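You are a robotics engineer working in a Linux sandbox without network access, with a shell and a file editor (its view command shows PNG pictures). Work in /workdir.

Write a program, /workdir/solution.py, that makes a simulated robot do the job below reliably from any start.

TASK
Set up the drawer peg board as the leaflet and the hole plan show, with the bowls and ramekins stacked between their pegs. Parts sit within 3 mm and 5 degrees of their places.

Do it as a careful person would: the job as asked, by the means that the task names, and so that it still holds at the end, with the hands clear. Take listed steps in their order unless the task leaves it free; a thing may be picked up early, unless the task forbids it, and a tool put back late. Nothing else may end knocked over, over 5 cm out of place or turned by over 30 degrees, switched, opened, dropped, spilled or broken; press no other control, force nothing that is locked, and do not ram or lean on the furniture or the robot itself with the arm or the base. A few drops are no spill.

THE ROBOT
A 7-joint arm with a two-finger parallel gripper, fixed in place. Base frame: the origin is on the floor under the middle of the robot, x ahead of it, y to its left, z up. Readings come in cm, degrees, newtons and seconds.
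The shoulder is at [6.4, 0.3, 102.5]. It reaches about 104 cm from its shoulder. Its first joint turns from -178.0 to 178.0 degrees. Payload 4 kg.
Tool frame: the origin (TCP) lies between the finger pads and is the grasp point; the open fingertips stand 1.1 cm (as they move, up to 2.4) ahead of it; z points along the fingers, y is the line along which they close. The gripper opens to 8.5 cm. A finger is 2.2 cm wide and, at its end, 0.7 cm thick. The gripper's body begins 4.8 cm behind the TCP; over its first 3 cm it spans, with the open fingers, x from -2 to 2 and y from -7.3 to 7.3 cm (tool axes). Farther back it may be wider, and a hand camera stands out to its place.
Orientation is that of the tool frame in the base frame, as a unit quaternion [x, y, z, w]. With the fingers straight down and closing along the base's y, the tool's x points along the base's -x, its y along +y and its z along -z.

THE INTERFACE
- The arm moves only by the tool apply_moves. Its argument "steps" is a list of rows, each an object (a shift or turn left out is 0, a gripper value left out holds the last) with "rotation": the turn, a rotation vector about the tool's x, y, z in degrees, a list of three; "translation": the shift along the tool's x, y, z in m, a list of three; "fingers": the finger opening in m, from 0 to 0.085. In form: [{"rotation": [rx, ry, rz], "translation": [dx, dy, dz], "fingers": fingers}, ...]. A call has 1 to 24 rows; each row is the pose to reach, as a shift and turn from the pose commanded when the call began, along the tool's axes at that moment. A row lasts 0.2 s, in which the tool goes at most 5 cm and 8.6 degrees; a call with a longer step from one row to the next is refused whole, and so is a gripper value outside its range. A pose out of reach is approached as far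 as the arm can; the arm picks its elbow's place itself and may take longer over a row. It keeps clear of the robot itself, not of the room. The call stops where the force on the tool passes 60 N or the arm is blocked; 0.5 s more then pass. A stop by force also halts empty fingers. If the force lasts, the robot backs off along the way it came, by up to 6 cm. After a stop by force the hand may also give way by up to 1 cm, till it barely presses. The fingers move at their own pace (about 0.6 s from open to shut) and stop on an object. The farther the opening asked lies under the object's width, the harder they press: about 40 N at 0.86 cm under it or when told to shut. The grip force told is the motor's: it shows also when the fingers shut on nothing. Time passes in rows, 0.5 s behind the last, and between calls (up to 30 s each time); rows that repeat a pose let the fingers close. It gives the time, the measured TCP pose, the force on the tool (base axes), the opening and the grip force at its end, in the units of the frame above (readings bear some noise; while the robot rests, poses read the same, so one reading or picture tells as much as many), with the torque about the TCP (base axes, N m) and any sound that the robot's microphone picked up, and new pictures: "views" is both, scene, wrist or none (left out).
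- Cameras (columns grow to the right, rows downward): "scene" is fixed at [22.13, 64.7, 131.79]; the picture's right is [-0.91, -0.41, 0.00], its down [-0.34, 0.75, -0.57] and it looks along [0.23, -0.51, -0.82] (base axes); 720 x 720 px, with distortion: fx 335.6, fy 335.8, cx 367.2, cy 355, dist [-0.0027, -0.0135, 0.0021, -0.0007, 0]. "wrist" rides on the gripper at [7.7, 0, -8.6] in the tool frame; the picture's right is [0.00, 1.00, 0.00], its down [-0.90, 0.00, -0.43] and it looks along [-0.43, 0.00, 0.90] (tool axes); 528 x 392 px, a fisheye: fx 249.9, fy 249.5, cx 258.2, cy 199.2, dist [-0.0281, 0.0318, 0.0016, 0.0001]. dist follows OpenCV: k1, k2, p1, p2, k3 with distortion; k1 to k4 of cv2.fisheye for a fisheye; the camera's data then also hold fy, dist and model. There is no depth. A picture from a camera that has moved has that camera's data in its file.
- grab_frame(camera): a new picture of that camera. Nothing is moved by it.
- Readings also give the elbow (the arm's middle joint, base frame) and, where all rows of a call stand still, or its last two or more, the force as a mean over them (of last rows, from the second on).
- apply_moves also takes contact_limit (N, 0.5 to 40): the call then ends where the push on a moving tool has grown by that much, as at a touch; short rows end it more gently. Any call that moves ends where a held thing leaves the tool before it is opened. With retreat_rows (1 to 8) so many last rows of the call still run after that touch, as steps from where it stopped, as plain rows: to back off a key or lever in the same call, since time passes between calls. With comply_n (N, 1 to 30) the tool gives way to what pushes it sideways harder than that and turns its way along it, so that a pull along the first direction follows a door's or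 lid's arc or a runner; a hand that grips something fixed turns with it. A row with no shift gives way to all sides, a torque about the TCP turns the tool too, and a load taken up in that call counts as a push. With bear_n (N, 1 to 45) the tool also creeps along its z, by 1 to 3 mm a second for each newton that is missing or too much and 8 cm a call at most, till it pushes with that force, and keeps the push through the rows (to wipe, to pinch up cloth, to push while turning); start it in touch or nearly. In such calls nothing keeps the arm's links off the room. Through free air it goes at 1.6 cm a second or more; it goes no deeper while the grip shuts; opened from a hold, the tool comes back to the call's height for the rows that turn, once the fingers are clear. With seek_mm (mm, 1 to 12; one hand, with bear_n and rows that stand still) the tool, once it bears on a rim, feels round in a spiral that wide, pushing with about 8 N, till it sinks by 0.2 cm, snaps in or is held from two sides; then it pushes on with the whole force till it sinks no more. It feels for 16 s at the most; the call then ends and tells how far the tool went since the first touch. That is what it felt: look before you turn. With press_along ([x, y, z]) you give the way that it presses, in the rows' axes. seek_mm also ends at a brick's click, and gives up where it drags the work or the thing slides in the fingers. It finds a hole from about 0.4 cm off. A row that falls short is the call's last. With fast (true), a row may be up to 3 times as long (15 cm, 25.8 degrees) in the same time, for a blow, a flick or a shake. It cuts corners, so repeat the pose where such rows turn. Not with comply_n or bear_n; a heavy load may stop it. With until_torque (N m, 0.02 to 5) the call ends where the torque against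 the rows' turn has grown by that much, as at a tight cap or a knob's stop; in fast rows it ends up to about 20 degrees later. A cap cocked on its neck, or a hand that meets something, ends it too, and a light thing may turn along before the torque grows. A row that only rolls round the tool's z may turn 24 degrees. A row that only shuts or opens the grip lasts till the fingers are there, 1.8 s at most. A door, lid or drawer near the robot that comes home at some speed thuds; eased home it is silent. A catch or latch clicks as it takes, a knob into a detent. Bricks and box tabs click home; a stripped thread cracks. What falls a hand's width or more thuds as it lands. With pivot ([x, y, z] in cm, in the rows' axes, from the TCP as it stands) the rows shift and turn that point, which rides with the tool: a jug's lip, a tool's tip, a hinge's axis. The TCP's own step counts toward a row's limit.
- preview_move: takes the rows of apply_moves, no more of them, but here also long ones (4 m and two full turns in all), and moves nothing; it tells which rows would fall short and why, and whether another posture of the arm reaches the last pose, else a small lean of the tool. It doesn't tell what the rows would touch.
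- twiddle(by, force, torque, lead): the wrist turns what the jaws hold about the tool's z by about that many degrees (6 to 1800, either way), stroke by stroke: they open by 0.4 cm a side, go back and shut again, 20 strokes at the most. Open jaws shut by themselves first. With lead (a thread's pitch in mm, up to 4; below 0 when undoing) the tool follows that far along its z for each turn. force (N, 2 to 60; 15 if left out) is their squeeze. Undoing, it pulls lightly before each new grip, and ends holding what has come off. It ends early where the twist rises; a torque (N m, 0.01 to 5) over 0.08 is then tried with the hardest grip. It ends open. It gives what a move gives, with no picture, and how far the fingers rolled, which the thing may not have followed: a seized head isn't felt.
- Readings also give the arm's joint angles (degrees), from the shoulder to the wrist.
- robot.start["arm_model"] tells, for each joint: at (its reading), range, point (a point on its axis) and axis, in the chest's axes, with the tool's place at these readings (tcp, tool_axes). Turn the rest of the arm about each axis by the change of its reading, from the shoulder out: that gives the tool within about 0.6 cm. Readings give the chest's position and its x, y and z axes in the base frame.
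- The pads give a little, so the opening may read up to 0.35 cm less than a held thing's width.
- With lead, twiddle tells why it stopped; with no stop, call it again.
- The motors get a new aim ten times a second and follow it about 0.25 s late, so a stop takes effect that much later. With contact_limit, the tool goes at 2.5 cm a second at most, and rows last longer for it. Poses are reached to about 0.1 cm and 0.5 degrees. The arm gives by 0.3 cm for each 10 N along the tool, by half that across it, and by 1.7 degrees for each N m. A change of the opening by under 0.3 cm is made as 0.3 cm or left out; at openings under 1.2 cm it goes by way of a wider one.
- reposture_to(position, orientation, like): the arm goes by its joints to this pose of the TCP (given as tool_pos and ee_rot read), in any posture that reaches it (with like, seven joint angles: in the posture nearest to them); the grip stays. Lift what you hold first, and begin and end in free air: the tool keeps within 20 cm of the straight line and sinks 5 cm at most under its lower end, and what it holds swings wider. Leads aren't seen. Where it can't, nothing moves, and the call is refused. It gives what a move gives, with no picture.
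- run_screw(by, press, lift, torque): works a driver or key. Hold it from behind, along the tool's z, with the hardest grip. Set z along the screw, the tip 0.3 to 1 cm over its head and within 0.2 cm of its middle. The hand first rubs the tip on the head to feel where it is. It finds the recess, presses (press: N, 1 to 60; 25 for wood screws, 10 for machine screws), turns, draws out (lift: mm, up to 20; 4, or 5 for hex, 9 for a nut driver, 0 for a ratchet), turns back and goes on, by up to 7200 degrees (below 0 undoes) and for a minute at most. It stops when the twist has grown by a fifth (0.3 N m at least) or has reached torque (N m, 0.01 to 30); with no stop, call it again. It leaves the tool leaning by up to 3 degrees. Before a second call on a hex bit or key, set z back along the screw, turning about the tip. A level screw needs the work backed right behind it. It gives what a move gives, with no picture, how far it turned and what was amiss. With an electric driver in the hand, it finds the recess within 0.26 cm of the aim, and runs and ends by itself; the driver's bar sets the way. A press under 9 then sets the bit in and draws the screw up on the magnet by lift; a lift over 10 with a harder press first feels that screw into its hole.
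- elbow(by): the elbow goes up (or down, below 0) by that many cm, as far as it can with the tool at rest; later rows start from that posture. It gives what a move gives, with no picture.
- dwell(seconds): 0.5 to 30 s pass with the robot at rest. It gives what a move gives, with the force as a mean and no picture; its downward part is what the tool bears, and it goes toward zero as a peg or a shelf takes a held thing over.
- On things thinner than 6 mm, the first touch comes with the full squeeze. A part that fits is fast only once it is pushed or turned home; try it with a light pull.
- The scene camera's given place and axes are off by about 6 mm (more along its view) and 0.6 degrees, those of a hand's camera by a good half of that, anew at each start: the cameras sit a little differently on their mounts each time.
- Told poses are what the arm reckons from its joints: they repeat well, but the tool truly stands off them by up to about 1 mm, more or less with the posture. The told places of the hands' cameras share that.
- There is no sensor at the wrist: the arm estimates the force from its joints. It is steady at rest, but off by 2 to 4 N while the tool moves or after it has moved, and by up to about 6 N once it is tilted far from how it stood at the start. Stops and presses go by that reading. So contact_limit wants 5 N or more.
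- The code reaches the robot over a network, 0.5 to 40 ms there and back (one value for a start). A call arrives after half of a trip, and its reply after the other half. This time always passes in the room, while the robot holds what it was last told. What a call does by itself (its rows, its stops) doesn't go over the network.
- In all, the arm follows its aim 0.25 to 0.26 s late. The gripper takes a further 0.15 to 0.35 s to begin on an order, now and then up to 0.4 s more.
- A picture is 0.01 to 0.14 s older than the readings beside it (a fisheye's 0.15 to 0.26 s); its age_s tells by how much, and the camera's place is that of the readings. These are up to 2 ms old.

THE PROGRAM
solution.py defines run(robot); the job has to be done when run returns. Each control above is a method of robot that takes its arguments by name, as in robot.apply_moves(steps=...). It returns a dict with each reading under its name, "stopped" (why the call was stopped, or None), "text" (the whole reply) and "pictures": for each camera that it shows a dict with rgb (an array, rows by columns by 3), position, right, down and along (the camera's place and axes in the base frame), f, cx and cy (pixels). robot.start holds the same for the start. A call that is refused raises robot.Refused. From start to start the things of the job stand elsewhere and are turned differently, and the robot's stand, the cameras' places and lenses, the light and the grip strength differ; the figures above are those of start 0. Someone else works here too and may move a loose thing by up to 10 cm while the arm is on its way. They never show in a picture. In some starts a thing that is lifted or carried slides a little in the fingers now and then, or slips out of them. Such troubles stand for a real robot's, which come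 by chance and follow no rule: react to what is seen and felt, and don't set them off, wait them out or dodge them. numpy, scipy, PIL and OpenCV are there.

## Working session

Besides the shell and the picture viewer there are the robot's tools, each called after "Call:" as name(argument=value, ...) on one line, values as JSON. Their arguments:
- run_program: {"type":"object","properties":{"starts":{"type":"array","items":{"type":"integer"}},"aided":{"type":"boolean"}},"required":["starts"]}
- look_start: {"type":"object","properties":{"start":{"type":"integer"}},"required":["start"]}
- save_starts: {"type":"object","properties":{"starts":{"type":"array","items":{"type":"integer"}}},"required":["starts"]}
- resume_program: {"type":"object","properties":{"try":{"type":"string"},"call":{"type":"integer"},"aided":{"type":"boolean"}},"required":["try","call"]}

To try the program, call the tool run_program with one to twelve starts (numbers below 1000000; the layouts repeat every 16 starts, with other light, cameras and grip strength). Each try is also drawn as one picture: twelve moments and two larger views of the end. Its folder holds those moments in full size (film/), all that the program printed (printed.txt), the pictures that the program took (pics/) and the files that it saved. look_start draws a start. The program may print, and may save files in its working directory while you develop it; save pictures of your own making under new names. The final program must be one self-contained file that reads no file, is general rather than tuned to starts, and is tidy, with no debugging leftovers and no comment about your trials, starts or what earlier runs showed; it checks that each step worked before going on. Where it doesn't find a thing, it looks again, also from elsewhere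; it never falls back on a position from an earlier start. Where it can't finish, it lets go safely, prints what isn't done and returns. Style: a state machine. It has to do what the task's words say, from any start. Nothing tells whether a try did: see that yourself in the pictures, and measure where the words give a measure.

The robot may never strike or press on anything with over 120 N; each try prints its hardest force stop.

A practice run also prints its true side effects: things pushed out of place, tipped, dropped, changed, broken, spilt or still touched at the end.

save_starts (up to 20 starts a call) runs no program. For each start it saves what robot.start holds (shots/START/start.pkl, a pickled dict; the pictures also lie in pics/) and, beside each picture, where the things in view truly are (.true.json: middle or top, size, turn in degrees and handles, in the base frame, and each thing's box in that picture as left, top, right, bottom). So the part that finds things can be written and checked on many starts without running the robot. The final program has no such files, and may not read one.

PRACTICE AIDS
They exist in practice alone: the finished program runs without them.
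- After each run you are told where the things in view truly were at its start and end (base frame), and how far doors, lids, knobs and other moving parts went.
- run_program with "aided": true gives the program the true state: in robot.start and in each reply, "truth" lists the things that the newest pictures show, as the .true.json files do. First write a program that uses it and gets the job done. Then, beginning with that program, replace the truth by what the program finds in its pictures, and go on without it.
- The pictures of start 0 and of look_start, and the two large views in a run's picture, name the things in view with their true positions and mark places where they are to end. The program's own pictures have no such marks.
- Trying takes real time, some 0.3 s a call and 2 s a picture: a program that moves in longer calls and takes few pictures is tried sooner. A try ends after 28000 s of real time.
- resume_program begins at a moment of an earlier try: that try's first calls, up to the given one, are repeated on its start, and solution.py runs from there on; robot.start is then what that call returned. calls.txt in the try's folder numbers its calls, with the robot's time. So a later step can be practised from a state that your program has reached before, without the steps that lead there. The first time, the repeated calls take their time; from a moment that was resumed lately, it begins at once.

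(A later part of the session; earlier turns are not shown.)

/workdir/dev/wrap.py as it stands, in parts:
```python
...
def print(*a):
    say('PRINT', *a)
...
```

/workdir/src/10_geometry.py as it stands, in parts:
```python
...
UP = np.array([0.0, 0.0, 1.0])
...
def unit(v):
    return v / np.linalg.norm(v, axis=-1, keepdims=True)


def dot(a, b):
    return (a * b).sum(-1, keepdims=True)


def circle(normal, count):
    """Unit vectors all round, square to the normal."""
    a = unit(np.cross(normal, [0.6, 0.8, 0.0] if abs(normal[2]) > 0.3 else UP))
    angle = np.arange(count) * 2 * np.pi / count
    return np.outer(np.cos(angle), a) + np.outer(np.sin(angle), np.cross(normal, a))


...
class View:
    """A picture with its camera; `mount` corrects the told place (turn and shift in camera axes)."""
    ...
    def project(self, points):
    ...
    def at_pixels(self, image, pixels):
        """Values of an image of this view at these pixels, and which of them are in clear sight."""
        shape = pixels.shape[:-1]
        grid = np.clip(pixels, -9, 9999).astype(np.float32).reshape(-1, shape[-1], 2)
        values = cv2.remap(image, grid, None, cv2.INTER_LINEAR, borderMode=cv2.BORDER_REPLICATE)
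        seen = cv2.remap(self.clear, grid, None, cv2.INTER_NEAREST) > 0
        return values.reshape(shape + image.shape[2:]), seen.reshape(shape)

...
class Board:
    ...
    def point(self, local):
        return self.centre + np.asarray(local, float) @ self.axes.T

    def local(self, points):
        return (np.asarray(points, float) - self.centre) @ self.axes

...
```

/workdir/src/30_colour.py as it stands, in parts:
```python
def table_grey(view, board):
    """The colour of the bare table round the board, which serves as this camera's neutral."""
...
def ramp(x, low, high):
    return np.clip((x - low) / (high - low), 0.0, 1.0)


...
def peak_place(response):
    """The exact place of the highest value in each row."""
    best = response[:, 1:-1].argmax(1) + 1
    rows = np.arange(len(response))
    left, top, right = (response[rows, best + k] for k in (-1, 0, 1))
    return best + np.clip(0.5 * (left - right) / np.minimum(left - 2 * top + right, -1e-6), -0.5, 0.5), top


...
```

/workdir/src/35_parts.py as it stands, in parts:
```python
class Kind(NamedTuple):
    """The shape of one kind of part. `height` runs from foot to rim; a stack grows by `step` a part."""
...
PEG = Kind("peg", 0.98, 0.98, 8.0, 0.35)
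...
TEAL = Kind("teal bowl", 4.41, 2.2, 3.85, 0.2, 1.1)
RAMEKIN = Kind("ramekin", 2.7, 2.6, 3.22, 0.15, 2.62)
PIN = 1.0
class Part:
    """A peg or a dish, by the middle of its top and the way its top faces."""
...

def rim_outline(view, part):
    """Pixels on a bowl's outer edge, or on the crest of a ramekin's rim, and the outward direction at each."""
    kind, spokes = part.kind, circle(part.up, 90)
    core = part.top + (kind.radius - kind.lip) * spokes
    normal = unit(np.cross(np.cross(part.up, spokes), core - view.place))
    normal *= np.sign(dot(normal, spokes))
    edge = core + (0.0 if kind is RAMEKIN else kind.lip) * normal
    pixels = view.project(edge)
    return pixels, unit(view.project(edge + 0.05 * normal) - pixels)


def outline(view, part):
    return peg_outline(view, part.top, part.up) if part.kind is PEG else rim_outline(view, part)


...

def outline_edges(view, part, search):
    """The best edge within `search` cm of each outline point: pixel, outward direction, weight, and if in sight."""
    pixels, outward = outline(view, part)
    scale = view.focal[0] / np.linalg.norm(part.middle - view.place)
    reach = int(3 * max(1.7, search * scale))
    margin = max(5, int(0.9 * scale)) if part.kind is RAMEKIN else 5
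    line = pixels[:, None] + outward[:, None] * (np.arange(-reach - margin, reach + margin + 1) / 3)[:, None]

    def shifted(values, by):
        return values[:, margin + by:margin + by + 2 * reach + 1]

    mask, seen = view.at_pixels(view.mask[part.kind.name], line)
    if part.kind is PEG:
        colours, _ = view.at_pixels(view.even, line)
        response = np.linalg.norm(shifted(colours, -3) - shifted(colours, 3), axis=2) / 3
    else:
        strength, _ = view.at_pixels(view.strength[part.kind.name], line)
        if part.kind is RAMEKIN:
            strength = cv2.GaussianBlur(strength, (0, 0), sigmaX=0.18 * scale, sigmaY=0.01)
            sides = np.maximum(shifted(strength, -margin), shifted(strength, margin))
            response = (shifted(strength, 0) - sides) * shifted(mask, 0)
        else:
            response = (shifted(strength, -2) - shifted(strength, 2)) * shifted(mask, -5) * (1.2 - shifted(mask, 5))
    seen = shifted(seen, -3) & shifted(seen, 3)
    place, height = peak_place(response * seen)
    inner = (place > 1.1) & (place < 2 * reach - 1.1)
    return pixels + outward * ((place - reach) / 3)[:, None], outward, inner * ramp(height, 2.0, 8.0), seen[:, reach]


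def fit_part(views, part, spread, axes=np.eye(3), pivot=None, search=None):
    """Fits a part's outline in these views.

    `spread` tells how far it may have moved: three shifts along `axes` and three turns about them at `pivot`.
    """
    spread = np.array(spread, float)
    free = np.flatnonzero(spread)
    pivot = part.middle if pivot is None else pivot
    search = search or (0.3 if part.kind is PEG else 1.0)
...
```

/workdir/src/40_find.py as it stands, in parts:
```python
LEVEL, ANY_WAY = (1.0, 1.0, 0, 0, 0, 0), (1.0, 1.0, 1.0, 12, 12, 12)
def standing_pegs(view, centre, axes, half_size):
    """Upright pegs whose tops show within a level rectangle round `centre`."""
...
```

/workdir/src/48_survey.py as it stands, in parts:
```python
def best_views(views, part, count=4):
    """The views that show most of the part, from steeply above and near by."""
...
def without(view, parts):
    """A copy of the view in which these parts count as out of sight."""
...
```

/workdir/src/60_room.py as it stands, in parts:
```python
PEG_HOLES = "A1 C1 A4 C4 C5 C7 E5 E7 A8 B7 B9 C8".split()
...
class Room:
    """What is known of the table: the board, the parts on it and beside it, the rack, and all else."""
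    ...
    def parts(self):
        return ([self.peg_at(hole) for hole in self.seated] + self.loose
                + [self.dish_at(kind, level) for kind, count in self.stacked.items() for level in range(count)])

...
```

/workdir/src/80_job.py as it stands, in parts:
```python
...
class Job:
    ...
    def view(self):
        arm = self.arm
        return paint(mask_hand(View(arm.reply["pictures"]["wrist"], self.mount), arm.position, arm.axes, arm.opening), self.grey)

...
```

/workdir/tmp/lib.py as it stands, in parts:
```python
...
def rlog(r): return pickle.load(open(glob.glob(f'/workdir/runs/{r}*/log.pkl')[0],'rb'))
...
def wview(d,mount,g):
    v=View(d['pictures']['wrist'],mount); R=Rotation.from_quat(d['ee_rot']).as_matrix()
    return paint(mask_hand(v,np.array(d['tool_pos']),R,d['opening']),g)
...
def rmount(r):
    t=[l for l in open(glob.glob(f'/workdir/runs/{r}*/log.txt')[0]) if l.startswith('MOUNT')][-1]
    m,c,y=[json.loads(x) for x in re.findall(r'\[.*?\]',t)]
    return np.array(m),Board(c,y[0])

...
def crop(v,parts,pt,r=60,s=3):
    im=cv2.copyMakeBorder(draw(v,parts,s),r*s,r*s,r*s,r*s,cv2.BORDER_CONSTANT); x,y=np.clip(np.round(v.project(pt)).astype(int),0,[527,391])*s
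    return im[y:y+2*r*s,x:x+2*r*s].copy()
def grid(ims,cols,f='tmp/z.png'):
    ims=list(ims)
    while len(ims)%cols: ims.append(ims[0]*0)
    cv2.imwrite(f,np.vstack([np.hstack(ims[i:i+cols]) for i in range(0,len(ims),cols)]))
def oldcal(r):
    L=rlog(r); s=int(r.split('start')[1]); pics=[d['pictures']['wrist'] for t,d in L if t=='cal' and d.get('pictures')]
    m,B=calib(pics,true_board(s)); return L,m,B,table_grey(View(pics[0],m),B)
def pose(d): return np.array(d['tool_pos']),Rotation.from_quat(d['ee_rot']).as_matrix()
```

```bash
            fitted = fit_part([without(view, stack)], load, spread, arm.axes, grip, 0.8)
        dbg("   load", (fitted.top - load.top) @ arm.axes, np.degrees(np.cross(load.up, fitted.up)) @ arm.axes, fitted.shares, "top", fitted.top, "lean", fitted.lean, truth_near(arm.reply, fitted))  # dbg
        if fitted.share < 0.5:
            return False
        self.held = fitted.within(arm.position, arm.axes)
        return True

    def find_again(self, view):
        """The chosen part as this view shows it, near where it was; or None."""
        part, axes = self.part, self.room.board.axes
        if part.lean > 10:
            self.close_views.append(view)
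            fitted = fit_part([without(v, self.standing()) for v in self.close_views], part, ANY_WAY)
            return fitted if fitted.shares[-1].mean() > 0.4 else None
        if part.kind is PEG:
            guesses = standing_pegs(view, part.top, axes, (1.7, 1.7))
        else:
            guesses = [fit_part([view], Part(part.kind, part.top), LEVEL)]
            if guesses[0].share < 0.6:
                others = [other for other in self.room.parts() if other is not part and other.kind is part.kind]
                guesses = [dish for dish in upright_dishes(view, part.kind, part.top, axes, (12, 12))
                           if all(flat_distance(dish.top, other.top) > part.kind.radius for other in others)]
        guesses = [guess for guess in guesses if guess.share > 0.55]
        return min(guesses, key=lambda guess: flat_distance(guess.top, part.top), default=None)

    def standing(self):
        return [part for part in self.room.parts() if part.kind is PEG and part.lean < 45 and part is not self.part]

    def update_part(self, part):
        self.room.loose = [other for other in self.room.loose if other is not self.part] + [part]
        if any(other is self.part for other in self.examined):
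            self.examined.append(part)
        self.part = part

    def plan_grasp(self):
        """A grasp of the chosen part that leads to its place, or else to a rest from which that can be reached."""
        place = self.room.place_of(*self.slot)
        grasp = self.planner.direct(self.part, place)
        if grasp:
            return grasp
        for grasp in self.planner.grasps(self.part, direct=False)[:3]:
            if self.planner.relay(self.part.within(grasp.position, grasp.axes), grasp.axes, place, [self.part]):
                return grasp
        return None

    # States

    def find_board(self):
        """Finds the board in the scene camera, if need be with the arm out of the way, or in the hand's camera."""
        arm = self.arm
        ahead = np.array([40.0, 20.0, arm.shoulder[2] - 27])
        arm.shift(max(6.0, arm.shoulder[2] + 4 - arm.aim[2]) * UP)
        for outward in (None, -20, 20, 60, 90):
            if outward is None:
                pictures = self.robot.grab_frame(camera="scene")["pictures"]
            else:
                arm.repose(arm.shoulder + turn("z", outward) @ [44, 0, 6], hand_axes(outward, 25))
                arm.go((arm.aim, arm.aim_axes), picture=True)
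                pictures = {**self.robot.grab_frame(camera="scene")["pictures"], **arm.reply["pictures"]}
            for picture in pictures.values():
                found = find_board(View(picture), ahead, 75)
                if found:
                    self.room = Room(found[0])
                    camera = arm.reply.get("pictures", {}).get("wrist") or self.robot.grab_frame(camera="wrist")["pictures"]["wrist"]
                    self.planner = Planner(arm, self.room, (camera["position"] - arm.position) @ arm.axes)
                    return State.CALIBRATE
        return State.GIVE_UP

    def calibrate(self):
        """Looks at the board's holes from five sides, to learn how the hand's camera really sits."""
        arm, board = self.arm, self.room.board
        arm.fingers = WIDE
        arm.repose(*self.home())
        sights = []
        for local, facing, pitch, roll in (((0, -3, 22), 0, 20, 0), ((4, -3, 14), 90, 0, 0), ((0, -3, 14), 0, 0, 25),
                                           ((-4, -3, 14), -90, 0, 0), ((0, -3, 14), 0, 0, -25)):
            position = board.point(local)
            axes = hand_axes(arm.azimuth(position) + facing, pitch, roll)
            while arm.joints_for(position, axes) is None and flat_distance(position, arm.shoulder) > 40:
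                position = position - unit((position - arm.shoulder) * [1, 1, 0])
            view = self.look_from(position, axes)
            found = find_board(view, board.centre, 30)
            if found:
                board = found[0]
                sights.append((view, *measure_holes(view, board)))
        if len(sights) < 4:
            return self.setback(State.FIND_BOARD)
        self.mount, board, misfit = fit_mount(sights, board)
        say("cal", np.degrees(self.mount[:3]), self.mount[3:], misfit); dbg("MOUNT", self.mount.tolist(), board.centre.tolist(), [board.yaw])  # dbg
        if misfit > 0.4:
            return self.setback(State.CALIBRATE)
        self.room.board, self.grey = board, table_grey(sights[0][0], board)
        return State.SURVEY

    def survey(self):
        """Looks over the whole table, each time from slightly other places, and takes stock."""
        arm, room = self.arm, self.room
        arm.fingers = WIDE
        jitter = [(0, 0, 0), (6, 4, -3), (-6, -3, -3), (0, 7, 2)][self.surveys % 4]
        self.surveys += 1
        views, raised = [], []
        for u, v, pitch in ((-31, -15, 10), (-33, -6, 30), (0, -4, 35), (31, -6, 30), (31, -12, 10), (0, -8, 10)):
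            point = room.board.point(np.add([u, v, 33], jitter))
            views.append(self.travel(*self.planner.vantage(point, pitch, -2.5 * (pitch > 20))))
            if pitch > 20:
                views.append(self.look_from(arm.aim + 5 * arm.aim_axes[:, 1], arm.aim_axes))
                raised.append(raised_points(*views[-2:], room.table))
        if not self.locate_board([views[k] for k in (3, 4, 8)]):
            return self.setback(State.SURVEY)
        take_stock(views, room)
        in_rack = [part for part in room.loose if part.kind is PEG and room.plate().beside(part.top) > 0]
        if room.rack is None and len(in_rack) >= 3:
            room.note_rack(in_rack)
        room.note_clutter(np.concatenate(raised))
        lost = len(PEG_HOLES) - sum(part.kind is PEG for part in room.parts())
        if lost > 0 and self.surveys > 1:
            room.loose += fallen_pegs(views, room)[:lost]
        if self.surveys == 1:
            room.on_table = np.array([part.top[:2] for part in room.loose]).reshape(-1, 2)
        self.surveyed = True
        say("survey: seated", len(room.seated), "stacked", list(room.stacked.values()), "loose", "".join(p.kind.name[0].upper() if p.lean < 30 else p.kind.name[0] for p in room.loose))  # dbg
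        for p in room.loose: dbg("    ", p.kind.name, room.board.local(p.top), round(p.lean), p.shares.mean(1))  # dbg
        return State.CHOOSE

    def locate_board(self, views):
        """Finds the board again in views from above, wherever it has got to."""
        room = self.room
        for view in views:
            holes, _ = measure_holes(view, room.board)
            found = find_board(view, room.board.centre, 32, 12)
            if found and found[1] > len(holes) + 6:
                room.board = found[0]
        sights = [(view, *measure_holes(view, room.board)) for view in views]
        if sum(len(holes) for _, holes, _ in sights) < 15:
            return False
        _, room.board, misfit = fit_mount(sights, room.board, self.mount)
        return misfit < 0.5

    def choose(self):
        """Picks the next step of the leaflet and a part for it. Work ends only on a survey that finds nothing to do."""
        room = self.room
        missing = room.missing()
        if not missing:
            return State.PARK if self.surveyed else State.SURVEY
        self.slot = missing[0]
        place = room.place_of(*self.slot)
        parts = [part for part in room.loose if part.kind is self.slot[0]]
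        origin = place.top if self.slot[0] is PEG else self.arm.shoulder
        for self.part in sorted(parts, key=lambda part: (part.lean < 10, flat_distance(part.top, origin))):
            if self.part.lean > 10 and not any(other is self.part for other in self.examined):
                return State.EXAMINE
            self.stance = self.plan_grasp()
            if self.stance:
                self.fruitless = 0
                return State.APPROACH
        self.fruitless += 1
        return self.setback(State.SURVEY) if self.fruitless < 5 else State.GIVE_UP

    def examine(self):
        """Looks closely, from two sides, at a part that has fallen."""
        part, self.arm.fingers = self.part, WIDE
        above = np.array([*part.middle[:2], self.room.ceiling() + 14])
        self.close_views = [self.travel(*self.planner.vantage(above, 20, aside)) for aside in (-5, 5)]
        views = [without(view, self.standing()) for view in self.close_views]
        if part.kind is PEG:
            part = settle_lying(views, part.middle, heading(part.up))
            ways = [fit_part(views, way, ANY_WAY) for way in (part, part.inverted())]
            marks = [np.nansum([pin_contrast(view, way) for view in views]) + 2 * way.shares[:, :2].mean() for way in ways]
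            part = ways[int(np.argmax(marks))]
            dbg("   ends", marks, [w.shares.mean(0) for w in ways], [[pin_contrast(v, w) for v in views] for w in ways])  # dbg
        else:
            part = fit_part(views, part, ANY_WAY)
        say("   examined", self.room.board.local(part.middle), round(part.lean), round(heading(-part.up) - self.room.board.yaw), part.share, truth_near(self.arm.reply, part))  # dbg
        if part.share < 0.5:
            self.room.loose = [other for other in self.room.loose if other is not self.part]
            return self.setback(State.CHOOSE)
        self.examined.append(self.part)
        self.update_part(part)
        return State.CHOOSE

    def approach(self):
        """Goes above the part and then close to it, and makes sure at both places that it has not moved."""
        arm, stance = self.arm, self.stance
        arm.fingers, self.surveyed = stance.opening, False
        stops = [self.planner.hover(stance)]
        if np.linalg.norm(stops[0] - stance.position) > 7:
            stops.append(stance.position - 3.5 * stance.way)
        for k, stop in enumerate(stops):
            offset = self.stance.position - stance.position
            part = self.find_again((self.look_from if k else self.travel)(stop + offset, stance.axes))
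            if part is None:
                arm.go((stops[0], stance.axes))
                return self.setback(State.SURVEY)
            moved = part.top - self.part.top
            dbg("   found", moved, part.shares.mean(1), part.top, truth_near(arm.reply, part))  # dbg
            self.update_part(part)
            if np.linalg.norm(moved) > 0.7:
                arm.go((stops[0], stance.axes))
                return self.setback(State.CHOOSE)
            self.stance = self.stance._replace(position=self.stance.position + moved)
        return State.GRASP

    def grasp(self):
        """Feels its way round the part, shuts the fingers, lifts it and measures how it sits."""
        arm, stance, room = self.arm, self.stance, self.room
        if np.linalg.norm(stance.position - arm.aim) > 4.2:
            arm.go((stance.position - 3.7 * stance.way, stance.axes))
        touched = arm.bring(np.zeros(3), stance.position, 8)
        if not touched or np.linalg.norm(arm.position - stance.position) < 0.35:
            self.held = self.part.within(arm.position, arm.axes)
            if self.part.kind not in PINCH_DEPTH:
                self.held = Part(self.part.kind, self.held.top * [1, 0, 1], unit(self.held.up * [1, 0, 1]))
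            arm.grip(0.0)
        if self.held is None or not self.holds():
            self.held = None
            self.planner.failed.append(stance)
            arm.grip(stance.opening)
            arm.go((stance.position - 3 * stance.way, stance.axes), (self.planner.hover(stance), stance.axes))
            return self.setback(State.SURVEY)
        room.loose = [part for part in room.loose if part is not self.part]
        self.goal, self.misses = None, 0
        arm.shift(1.5 * UP, step=1.0)
        if self.held.kind is not PEG or self.part.lean > 10:
            self.measure_load(self.look_from(self.planner.hover(stance._replace(position=arm.aim), self.held), arm.aim_axes))
        else:
            arm.go((self.planner.hover(stance._replace(position=arm.aim), self.held), arm.aim_axes))
        return State.CARRY

    def carry(self):
        """Takes the part above its place, or above a rest, and lines it up there by what the camera shows."""
        arm, room, planner = self.arm, self.room, self.planner
        place = room.place_of(*self.slot)
        self.goal, self.stance = None, planner.placing(self.held, place, arm.aim_axes)
        if self.stance is None:
            self.goal = planner.relay(self.held, arm.aim_axes, place) or planner.relay(self.held, arm.aim_axes, None)
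            if self.goal is None:
                return State.GIVE_UP
            self.stance = planner.placing(self.held, self.goal, arm.aim_axes)
            say("   relay to", room.board.local(self.goal.middle))  # dbg
        view = self.travel(planner.hover(self.stance, self.held), self.stance.axes)
        if not self.track_board(view) and not self.locate_board([view]):
            return self.setback(State.CARRY)
        self.measure_load(view)
        return State.INSERT if self.goal is None and self.held.kind is PEG else State.SET_DOWN

    def insert(self):
        """Looks at peg and hole from close by, lines the pin up and pushes it home."""
        arm, planner = self.arm, self.planner
        for _ in range(3):
            stance = planner.stance_for(self.held, self.room.place_of(*self.slot), arm.aim_axes)
            if flat_distance(stance.position, arm.aim) > 1.0:
                arm.go((planner.hover(stance, self.held), stance.axes))
            view = self.look_from(stance.position + 3.5 * UP, stance.axes)
            if not self.track_board(view):
                return self.setback(State.CARRY)
            if self.measure_load(view) and self.load().lean < 1.5:
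                break
        hole, tip = self.room.board.hole(self.slot[1]), self.held.foot - PIN * self.held.up
        beside = unit(arm.axes[:, 1] * [1, 1, 0])
        feeler = [(0, 0), (0, 0), (1, 0), (-1, 0), (0, 1), (0, -1), (2, 0), (-2, 0)][self.misses % 8]
        aim = hole + 0.13 * (feeler[0] * np.cross(beside, UP) + feeler[1] * beside)
        arm.bring(tip, aim + 0.9 * UP, 10)
        for height in (0.3, 0.15):
            arm.bring(tip, aim + height * UP, 10, 0.15)
            if flat_distance(arm.position + arm.axes @ tip, aim) < 0.06:
                break
        before = arm.position + arm.axes @ tip - hole  # dbg
        arm.feel((hole[2] - PIN - 0.35 - (arm.position + arm.axes @ tip)[2]) * UP, 11, 0.15)
        depth = hole[2] - (arm.position + arm.axes @ tip)[2]
        dbg("   insert from", before, "depth", depth)  # dbg
        if depth > PIN - 0.25:
            return State.RELEASE
        self.misses += 1
        arm.shift(2.5 * UP, step=1.0)
        return self.setback(State.INSERT)

    def set_down(self):
        """Lowers a dish on its stack, or any part on its rest, until it is borne."""
        arm, planner, held = self.arm, self.planner, self.held
        goal = self.goal or self.room.place_of(*self.slot)
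        self.stance = stance = planner.stance_for(held, goal, arm.aim_axes)
        arm.go((planner.hover(stance, held), stance.axes))
        touched = arm.bring(held.top, goal.top + 2.0 * UP, 7)
        if not touched:
            arm.bring(held.top, goal.top + 0.9 * UP, 7, 0.25)
            arm.bring(held.top, goal.top - 0.1 * UP, 5, 0.12)
        gap = self.load().top - goal.top
        dbg("   set down at", gap @ self.room.board.axes)  # dbg
        if gap[2] < (0.9 if held.kind in PINCH_DEPTH else 0.4) or self.misses >= 4:
            return State.RELEASE
        self.misses += 1
        self.planner.failed.append(stance)
        arm.go((planner.hover(stance, held), stance.axes), step=2.0)
        return self.setback(State.CARRY)

    def release(self):
        """Lets go, draws back, and checks that the part stands where it should."""
        arm, room, kind = self.arm, self.room, self.held.kind
        part = self.goal or room.place_of(*self.slot)
        stance = self.planner.stance_for(self.held, part, arm.aim_axes)._replace(position=arm.position)
        self.held = None
        arm.grip(stance.opening)
        arm.shift(-3 * stance.way, step=1.2)
        hover = self.planner.hover(stance)
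        view = self.look_from(np.array([*hover[:2], max(hover[2], part.top[2] + 5.5)]), arm.aim_axes)
        if self.goal:
            room.loose.append(part)
            return State.CHOOSE
        seen = fit_part([view], part, (0.3, 0.3, 0.3, 1, 1, 0) if kind is PEG else (0.7, 0.7, 0.15, 2, 2, 0))
        (dbg if kind is PEG else say)("   placed", self.slot[1], (seen.top - part.top) @ room.board.axes, seen.lean, seen.shares.mean(0), truth_near(arm.reply, seen))  # dbg
        if seen.share < 0.5 or np.linalg.norm(seen.top - part.top) > 0.5:
            return self.setback(State.SURVEY)
        if kind is PEG:
            room.seated.add(self.slot[1])
        else:
            room.stacked[kind] += 1
        return State.CHOOSE

    def recover(self):
        """After a move that was cut short: rises, and goes on with the part in hand or with a new survey."""
        arm = self.arm
        if self.held and not self.holds():
            self.held = None
        if self.room is None:
            return State.FIND_BOARD
        if self.stance:
            self.planner.failed.append(self.stance)
        here = Stance(arm.aim, arm.aim_axes, max(arm.opening, 0.0), -UP)
        arm.go((self.planner.hover(here, self.held), arm.aim_axes), step=2.0)
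        if self.held:
            return State.CARRY
        return State.SURVEY if self.surveys else State.CALIBRATE

    def give_up(self):
        """Lays down what the hand still holds."""
        arm = self.arm
        if self.held and self.holds():
            rest = self.planner.relay(self.held, arm.aim_axes, None)
            if rest:
                stance = self.planner.placing(self.held, rest, arm.aim_axes)
                self.travel(self.planner.hover(stance, self.held), stance.axes)
            arm.feel((self.room.table - self.load().surface()[:, 2].min()) * UP, 6)
            arm.grip(LET_GO[self.held.kind])
            self.held = None
            arm.shift(10 * UP, step=2.0)
        return State.PARK

    def park(self):
        """Takes the hand out of the way and tells how the job stands."""
        if self.room is None:
            print("Not done: the peg board was not found.")
            return State.DONE
        undone = [f"peg in {slot}" if kind is PEG else f"{kind.name} {slot + 1}" for kind, slot in self.room.missing()]
        print("Not done: " + ", ".join(undone) + "." if undone else "The peg board is set up.")
        self.arm.go(*self.planner.path(*self.home(), self.held))
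        return State.DONE


def run(robot):
    Job(robot).run()
EOF
cat >> src/20_board.py <<'EOF'


def fit_mount(sights, board, mount=None):
    """Fits the board, and the camera's mount unless it is given, to the holes seen in several views.

    `sights` holds for each view the indices and pixels of its holes. Gives mount, board and misfit in pixels.
    """
    def unpacked(x):
        return x[4:] if mount is None else mount, Board(board.centre + x[:3], board.yaw + x[3])

    def misfit(x):
        trial_mount, trial_board = unpacked(x)
        for view, _, _ in sights:
            view.set_mount(trial_mount)
        return np.concatenate([(view.project(trial_board.point(DOTS[holes])) - pixels).ravel() for view, holes, pixels in sights])

    x = least_squares(misfit, np.zeros(10 if mount is None else 4), loss="soft_l1", f_scale=0.3).x
    return *unpacked(x), float(np.percentile(np.abs(misfit(x)), 80))
EOF
cat >> dev/wrap.py <<'EOF'
def truth_near(reply, part):
    T = [t for t in reply.get('truth', []) if part.kind.name.split()[0] in t['name'] and 'board' not in t['name']]
    mid = part.middle - 0.5 * part.up * (part.kind is PEG) + (0.1 * part.up if part.kind is not PEG else 0)
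    T = sorted(T, key=lambda t: np.linalg.norm(t['centre'] - mid))[:1]
    return [f"truth-mine {np.array(t['centre']) - mid} tilt {t['tilt']}" for t in T if np.linalg.norm(t['centre'] - mid) < 3]
EOF
sed -i 's/^import re$/import re\ndef dbg(*a): pass\nsay=print/' tmp/lib.py
cat > tmp/t12.py <<'EOF'
exec(open('tmp/lib.py').read())
class FR: pass
for r in ('010_start5','010_start10'):
    L=rlog(r); m,B=rmount(r); g=table_grey(View(L[3][1]['pictures']['wrist'],m),B)
    fr=FR(); fr.start=L[0][1]; arm=Arm(fr)
    for i in (3,4,5,6,7,27): print(arm.joints_for(*pose(L[i][1])), L[i][1]['joint angles']) if r=='010_start5' else 0
    vs=[wview(d,m,g) for t,d in L if t=='far']+[wview(L[i][1],m,g) for i in (32,33,34)]
    room=Room(B); t0=time.time(); take_stock(vs,room); print('stock',time.time()-t0, room.seated, room.stacked.values())
    for p in room.loose:
        if p.kind is not PEG: print(p.kind.name,B.local(p.top),round(p.lean,1),p.shares.mean(1))
    print(sum(p.kind is PEG for p in room.loose),'pegs')
    room.note_rack([p for p in room.loose if p.kind is PEG]); room.note_clutter(np.concatenate([raised_points(vs[k],vs[k+1],room.table) for k in (0,2,4)]))
    room.on_table=np.array([p.top[:2] for p in room.loose])
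    t0=time.time(); print('fallen',fallen_pegs(vs,room),time.time()-t0)
    P=Planner(arm,room,np.array([7.7,0,-8.6]))
    while room.missing():
        k,s=room.missing()[0]; goal=room.place_of(k,s); t0=time.time()
        part=min([p for p in room.loose if p.kind is k],key=lambda p:flat_distance(p.top,goal.top if k is PEG else arm.shoulder))
        gr=P.direct(part,goal); room.loose.remove(part)
        if gr:
            st=P.placing(part.within(gr.position,gr.axes),goal,gr.axes)
            if k is not PEG or gr.cost>0.3: print(k.name,s,'grasp',round(gr.cost,2),'tilt',round(np.degrees(np.arccos(-gr.axes[2,2]))),'place',round(st.cost,2),'facing',round(wrap(heading(st.axes[:,0])-B.yaw)),round(time.time()-t0,1))
        else: print(k.name,s,'NO DIRECT')
        if k is PEG: room.seated.add(s)
        else: room.stacked[k]+=1
EOF
./build.sh; python3 tmp/t12.py
```

```text
[ 51.5   15.35   0.   107.96   5.69  37.17 -13.94] [43.6, 15.8, -8.7, 107.7, 9.5, 37.3, -16.6]
[44.41 33.59  0.   95.85  0.05 50.66 86.88] [23.3, 38.2, -32.5, 94.8, 24.2, 54.2, 66.8]
[ 64.03  40.13   0.    89.37  26.08  63.31 -37.13] [65.3, 40.1, 3.2, 89.5, 24.3, 62.3, -34.9]
[  53.81   34.63    0.     93.7    -0.14   51.7  -102.24] [62.4, 35.0, 14.6, 94.0, -10.6, 52.5, -92.4]
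[ 33.46  34.61   0.    95.95 -30.06  56.88  26.01] [16.8, 37.8, -25.1, 94.8, -12.5, 52.6, 11.6]
[ 79.9   21.66   0.   100.04  -3.58  28.41   6.  ] [59.2, 24.2, -27.6, 99.6, 20.7, 29.8, -14.0]
stock 10.91535758972168 set() dict_values([0, 0, 0])
blue bowl [-28.47  -7.06   3.48] 0.4 [1. 1. 1. 1.]
blue bowl [-29.21   7.02   3.43] 0.4 [1.   1.   1.   0.99]
teal bowl [26.27 -5.99  2.3 ] 1.0 [1. 1. 1. 1.]
teal bowl [26.09 16.    2.31] 0.5 [0.96 0.98 0.98 0.98]
teal bowl [40.28  7.82  2.38] 1.2 [0.99 1.   0.96 0.93]
ramekin [-34.51 -20.26   1.06] 9.2 [0.58 0.82 0.49 0.48]
ramekin [ 41.   -11.01   1.25] 1.4 [0.92 0.69 0.94 0.57]
ramekin [-41.69  -2.94   1.63] 10.9 [0.64 0.63 0.64 0.64]
13 pegs
fallen [<__main__.Part object at 0x7f3b15f9fd20>, <__main__.Part object at 0x7f3b15f9ee40>] 4.31325888633728
peg A1 grasp 0.7 tilt 0 place 0.01 facing 120 0.4
peg C1 grasp 0.7 tilt 0 place 0.04 facing 120 0.4
peg A4 grasp 1.4 tilt 0 place 0.0 facing 105 0.4
peg C4 grasp 1.4 tilt 0 place 0.02 facing 105 0.4
peg C5 grasp 1.4 tilt 0 place 0.35 facing 150 0.4
peg C7 grasp 1.4 tilt 0 place 0.01 facing 90 0.4
peg E5 grasp 4.73 tilt 10 place 0.09 facing 90 0.3
peg E7 grasp 1.4 tilt 0 place 0.01 facing 90 0.5
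peg A8 grasp 1.4 tilt 0 place 0.04 facing 90 0.5
peg C8 grasp 0.7 tilt 0 place 0.36 facing 30 0.5
blue bowl 0 grasp 0.61 tilt 31 place 0.73 facing 90 0.2
blue bowl 1 grasp 0.75 tilt 31 place 0.72 facing 90 0.2
teal bowl 0 grasp 1.81 tilt 30 place 0.85 facing -180 0.3
teal bowl 1 grasp 0.89 tilt 30 place 0.76 facing 90 0.2
teal bowl 2 grasp 0.63 tilt 31 place 0.75 facing 90 0.2
ramekin 0 grasp 0.24 tilt 9 place 5.33 facing 135 0.6
ramekin 1 grasp 0.03 tilt 1 place 3.33 facing 135 0.5
ramekin 2 grasp 2.72 tilt 2 place 1.54 facing 45 0.3
stock 8.556467533111572 set() dict_values([0, 0, 0])
blue bowl [-26.86 -10.68   3.48] 0.6 [0.99 1.   1.   0.99]
blue bowl [-29.8    9.34   3.44] 0.4 [1.   1.   1.   0.97]
teal bowl [ 25.61 -10.54   2.29] 1.5 [1. 1. 1. 1.]
teal bowl [40.77 -3.27  2.38] 0.8 [1.   1.   1.   0.98]
teal bowl [27.92  8.25  2.29] 1.1 [1.   1.   0.98 0.97]
ramekin [ 41.45 -15.79   1.14] 2.0 [0.92 0.96 0.84 0.44]
ramekin [-38.01 -18.34   1.64] 12.9 [0.49 0.6  0.69 0.69]
ramekin [-38.33  -2.18   1.57] 14.5 [0.68 0.66 0.72 0.77]
8 pegs
fallen [<__main__.Part object at 0x7f3b15f9eac0>, <__main__.Part object at 0x7f3b15f9e900>, <__main__.Part object at 0x7f3b15f9e820>] 3.1229074001312256
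peg A1 grasp 0.7 tilt 0 place 0.03 facing 120 0.4
peg C1 grasp 5.19 tilt 15 place 0.16 facing 105 0.2
peg C4 grasp 0.7 tilt 0 place 0.03 facing 105 0.6
peg C5 grasp 1.4 tilt 0 place 0.36 facing 150 0.4
peg E5 grasp 0.7 tilt 0 place 0.04 facing 90 0.4Traceback (most recent call last):
  File "/workdir/tmp/t12.py", line 18, in <module>
    part=min([p for p in room.loose if p.kind is k],key=lambda p:flat_distance(p.top,goal.top if k is PEG else arm.shoulder))
ValueError: min() iterable argument is empty
```

```bash
cd /workdir; cat > tmp/t13.py <<'EOF'
exec(open('tmp/lib.py').read())
L,m,B,g=oldcal('009_start4')
ims=[]
idx=[i for i,(t,d) in enumerate(L) if 'wrist' in d.get('pictures',{}) and i>70]; print([(i,L[i][0]) for i in idx])
pts={'over':None}
for i in idx:
    t,d=L[i]; v=wview(d,m,g); p,R=pose(d)
    if t in('over','lifted','carry','left','down','end','shut'):
        c=p-(5 if t=='over' else 10 if t=='left' else 1.5)*UP if t!='end' else B.point([12,-4,5])
        ims.append(crop(v,[],c,75,2))
grid(ims[:15],5)
EOF
python3 tmp/t13.py
```

```text
cal [-0.37  0.27 -0.28] [ 0.35 -0.18  0.15  0.09 -0.01  0.01 -0.24] 0.5510072327542165 [33, 20, 26, 24, 28]
[(72, 'left'), (74, 'over'), (77, 'shut'), (78, 'lifted'), (79, 'carry'), (82, 'down'), (84, 'left'), (86, 'over'), (89, 'shut'), (90, 'lifted'), (91, 'carry'), (95, 'down'), (97, 'left'), (98, 'end')]
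```

View /workdir/tmp/z.png

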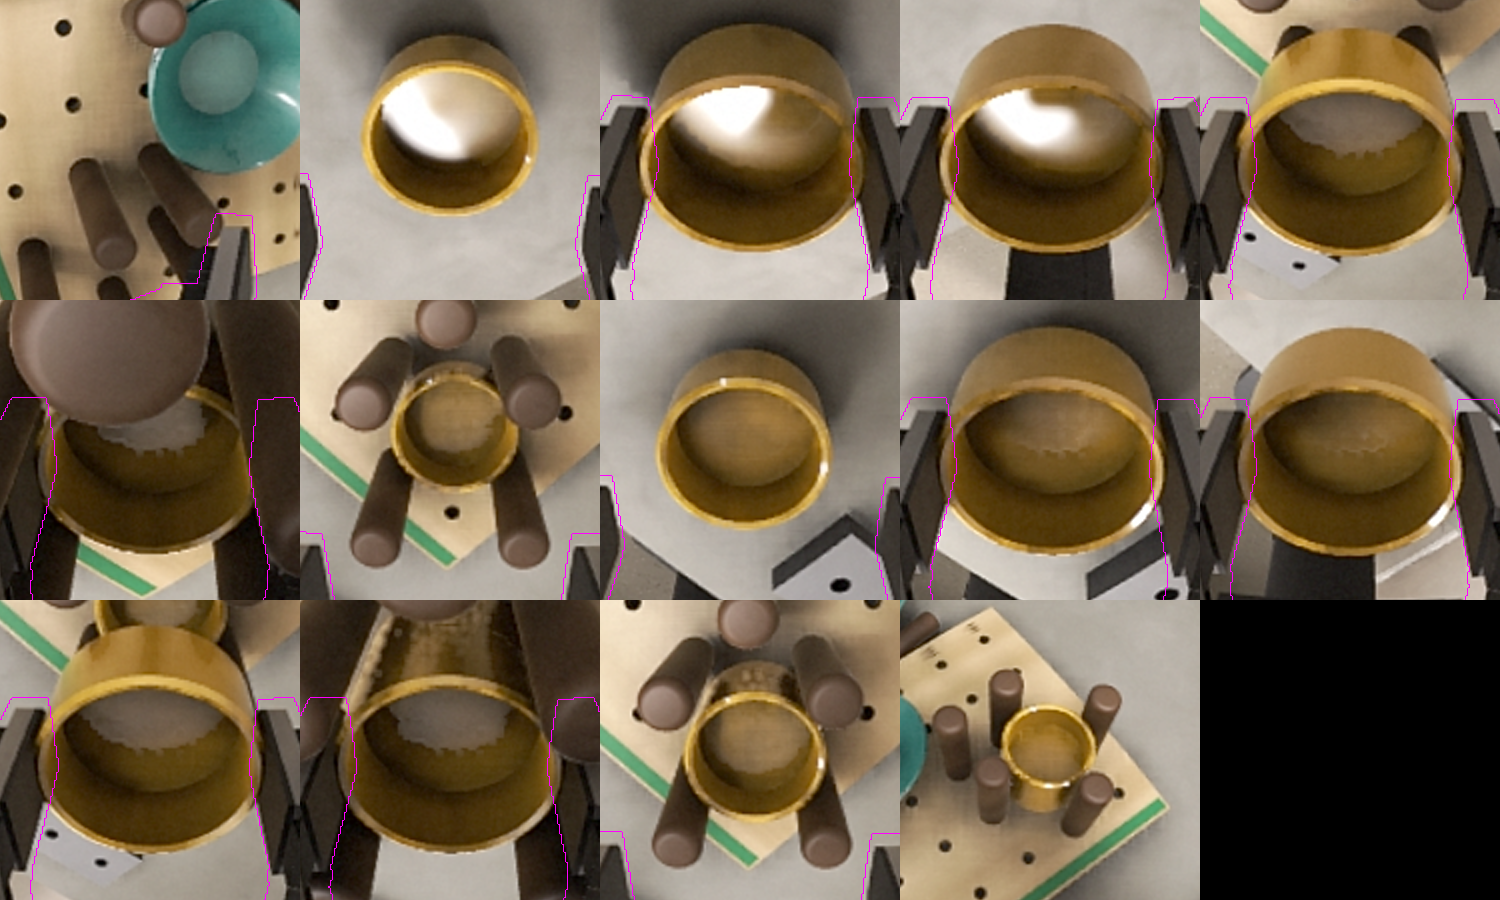

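```bash
cd /workdir; python3 - <<'EOF'
p='src/35_parts.py'; s=open(p).read()
a=s.index('def rim_outline'); b=s.index('def outline(')
s=s[:a]+'''def rim_outline(view, part):
    """Pixels on the outer edge of a rim, and the direction off the rim at each. A ramekin adds its inner edge."""
    kind, spokes = part.kind, circle(part.up, 90)
    core = part.top + (kind.radius - kind.lip) * spokes
    normal = unit(np.cross(np.cross(part.up, spokes), core - view.place))
    normal *= np.sign(dot(normal, spokes))
    if kind is RAMEKIN:
        normal[::2] *= -1
    pixels = view.project(core + kind.lip * normal)
    return pixels, unit(view.project(core + (kind.lip + 0.05) * normal) - pixels)


'''+s[b:]
a=s.index('def outline_edges'); b=s.index('def fit_part')
s=s[:a]+'''def outline_edges(view, part, search):
    """The best edge within `search` cm of each outline point: pixel, outward direction, weight, and if in sight."""
    pixels, outward = outline(view, part)
    reach = int(3 * max(1.7, search * view.focal[0] / np.linalg.norm(part.middle - view.place)))
    line = pixels[:, None] + outward[:, None] * (np.arange(-reach - 5, reach + 6) / 3)[:, None]

    def shifted(values, by):
        return values[:, 5 + by:6 + by + 2 * reach]

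    mask, seen = view.at_pixels(view.mask[part.kind.name], line)
    seen = shifted(seen, -3) & shifted(seen, 3)
    if part.kind is PEG:
        colours, _ = view.at_pixels(view.even, line)
        response = np.linalg.norm(shifted(colours, -3) - shifted(colours, 3), axis=2) / 3
    else:
        strength, _ = view.at_pixels(view.strength[part.kind.name], line)
        response = shifted(strength, -2) - shifted(strength, 2)
        if part.kind is RAMEKIN:
            response *= shifted(mask, -3) / 2
            seen[1::2] &= dot(circle(part.up, 90)[1::2], view.place - part.top) < part.kind.radius
        else:
            response *= shifted(mask, -5) * (1.2 - shifted(mask, 5))
    place, height = peak_place(response * seen)
    inner = (place > 1.1) & (place < 2 * reach - 1.1)
    return pixels + outward * ((place - reach) / 3)[:, None], outward, inner * ramp(height, 2.0, 8.0), seen[:, reach]


'''+s[b:]
s=s.replace('RAMEKIN = Kind("ramekin", 2.7, 2.6, 3.22, 0.15, 2.62)','RAMEKIN = Kind("ramekin", 2.74, 2.7, 3.22, 0.16, 2.62)')
open(p,'w').write(s)
EOF
cat > tmp/t14.py <<'EOF'
exec(open('tmp/lib.py').read())
L,m,B,g=oldcal('009_start4')
V=lambda i:wview(L[i][1],m,g)
for R_,lip in ((2.74,.16),(2.7,.16),(2.74,.2)):
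  RAMEKIN=Kind('ramekin',R_,2.7,3.22,lip,2.62); print(R_,lip)
  for idx,c in (([74],B.point([40.6,-17.75,1.72])),([77],B.point([40.6,-17.75,1.72])),([74,77],B.point([40.6,-17.75,1.72])),([86],B.point([-31.16,-20.79,1.72])),([89],B.point([-31.16,-20.79,1.72])),([86,89],B.point([-31.16,-20.79,1.72])),([84],B.point([12,-4,3.22])),([97],B.point([12,-4,5.84])),([97,98],B.point([12,-4,5.84]))):
    room=Room(B); room.seated=set(PEG_HOLES)
    p=fit_part([without(V(i),room.parts()) for i in idx],Part(RAMEKIN,c),ANY_WAY,search=0.6); print('  ',idx,B.local(p.top),round(p.lean,1),p.shares.ravel())
RAMEKIN=Kind('ramekin',2.74,2.7,3.22,.16,2.62)
ims=[]
for r,cs in (('010_start5',((-34.5,-20.3),(41,-11),(-41.7,-2.9))),('010_start10',((41.4,-15.8),(-38,-18.3),(-38.3,-2.2)))):
    L=rlog(r); m,B=rmount(r); g=table_grey(View(L[3][1]['pictures']['wrist'],m),B)
    vs=[wview(d,m,g) for t,d in L if t=='far']+[wview(L[i][1],m,g) for i in (32,33,34)]
    for c in cs:
        p=Part(RAMEKIN,B.point([*c,1.72])); near=best_views(vs,p); p=fit_part(near,p,ANY_WAY,search=0.6); print(B.local(p.top),round(p.lean,1),p.shares.ravel())
        ims+=[crop(v,[p],p.top,30,4) for v in near[:2]]
    for k,v in enumerate(vs):
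        print(k,[round(B.local(p.top)[0]) for p in standing_pegs(v,B.point([0,-5,7.9]),B.axes,(45,27))])
grid(ims,6)
EOF
python3 tmp/t14.py
```

```text
cal [-0.37  0.27 -0.28] [ 0.35 -0.18  0.15  0.09 -0.01  0.01 -0.24] 0.5510072327542165 [33, 20, 26, 24, 28]
2.74 0.16
   [74] [ 40.6  -17.67   1.63] 2.1 [0.78]
   [77] [ 40.4  -17.76   1.33] 6.2 [0.51]
   [74, 77] [ 40.57 -17.66   1.58] 3.8 [0.77 0.52]
   [86] [-31.09 -20.9    1.65] 1.3 [0.82]
   [89] [-31.05 -21.02   1.5 ] 1.6 [0.5]
   [86, 89] [-31.11 -20.91   1.66] 1.4 [0.85 0.44]
   [84] [12.28 -4.14  2.8 ] 5.2 [0.59]
   [97] [12.19 -4.02  5.63] 1.9 [0.78]
   [97, 98] [12.24 -4.1   5.38] 3.5 [0.89 0.42]
2.7 0.16
   [74] [ 40.67 -17.59   1.83] 2.5 [0.73]
   [77] [ 40.48 -17.67   1.47] 6.4 [0.51]
   [74, 77] [ 40.59 -17.61   1.64] 5.0 [0.7  0.49]
   [86] [-31.18 -20.81   1.86] 1.2 [0.82]
   [89] [-31.15 -20.92   1.65] 1.4 [0.52]
   [86, 89] [-31.16 -20.84   1.8 ] 2.5 [0.82 0.45]
   [84] [12.2  -4.06  3.07] 4.5 [0.59]
   [97] [12.11 -3.93  5.88] 2.3 [0.81]
   [97, 98] [12.22 -4.07  5.41] 6.4 [0.87 0.44]
2.74 0.2
   [74] [ 40.64 -17.57   1.79] 6.0 [0.55]
   [77] [ 40.61 -17.56   1.55] 2.7 [0.51]
   [74, 77] [ 40.59 -17.6    1.63] 7.4 [0.57 0.49]
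   [86] [-31.17 -20.83   1.69] 1.4 [0.64]
   [89] [-31.22 -20.84   1.72] 0.6 [0.52]
   [86, 89] [-31.18 -20.83   1.69] 1.0 [0.62 0.47]
   [84] [12.11 -3.92  3.32] 5.8 [0.64]
   [97] [12.15 -3.99  5.63] 5.3 [0.79]
   [97, 98] [12.2  -4.06  5.38] 8.6 [0.79 0.5 ]
[-34.49 -20.26   1.17] 7.2 [0.44 0.65 0.5  0.41]
[ 41.04 -10.91   1.5 ] 7.8 [0.79 0.61 0.73 0.45]
[-41.74  -2.57   1.17] 10.6 [0.67 0.63 0.52 0.4 ]
0 [-26, -23, -22, -10, -27]
1 [-26, -22, -22, -18]
2 [-10, -6, -1, 3, 7, -22, -7]
3 [-26, -6, -1, 3, 7, 11]
4 [20]
5 [20]
6 [-33, -24, -19, 3, 11, 15, 20]
7 [-22, -18, -14, -10, -6, -1, 3, 7, 11, 16, 20]
8 [-26, -22, -18, -1]
[ 41.52 -15.75   1.33] 8.1 [0.83 0.69 0.64 0.42]
[-37.95 -18.46   1.05] 8.7 [0.68 0.54 0.39 0.43]
[-38.33  -1.79   1.19] 10.2 [0.57 0.55 0.4  0.36]
0 []
1 [-10]
2 []
3 [-13]
4 []
5 []
6 [14, 19]
7 [-19, -15, -11, -7, 2, 6, 10, 14, 19, -28, -23, -2]
8 [-28, -23, -19, -11, -15]
```

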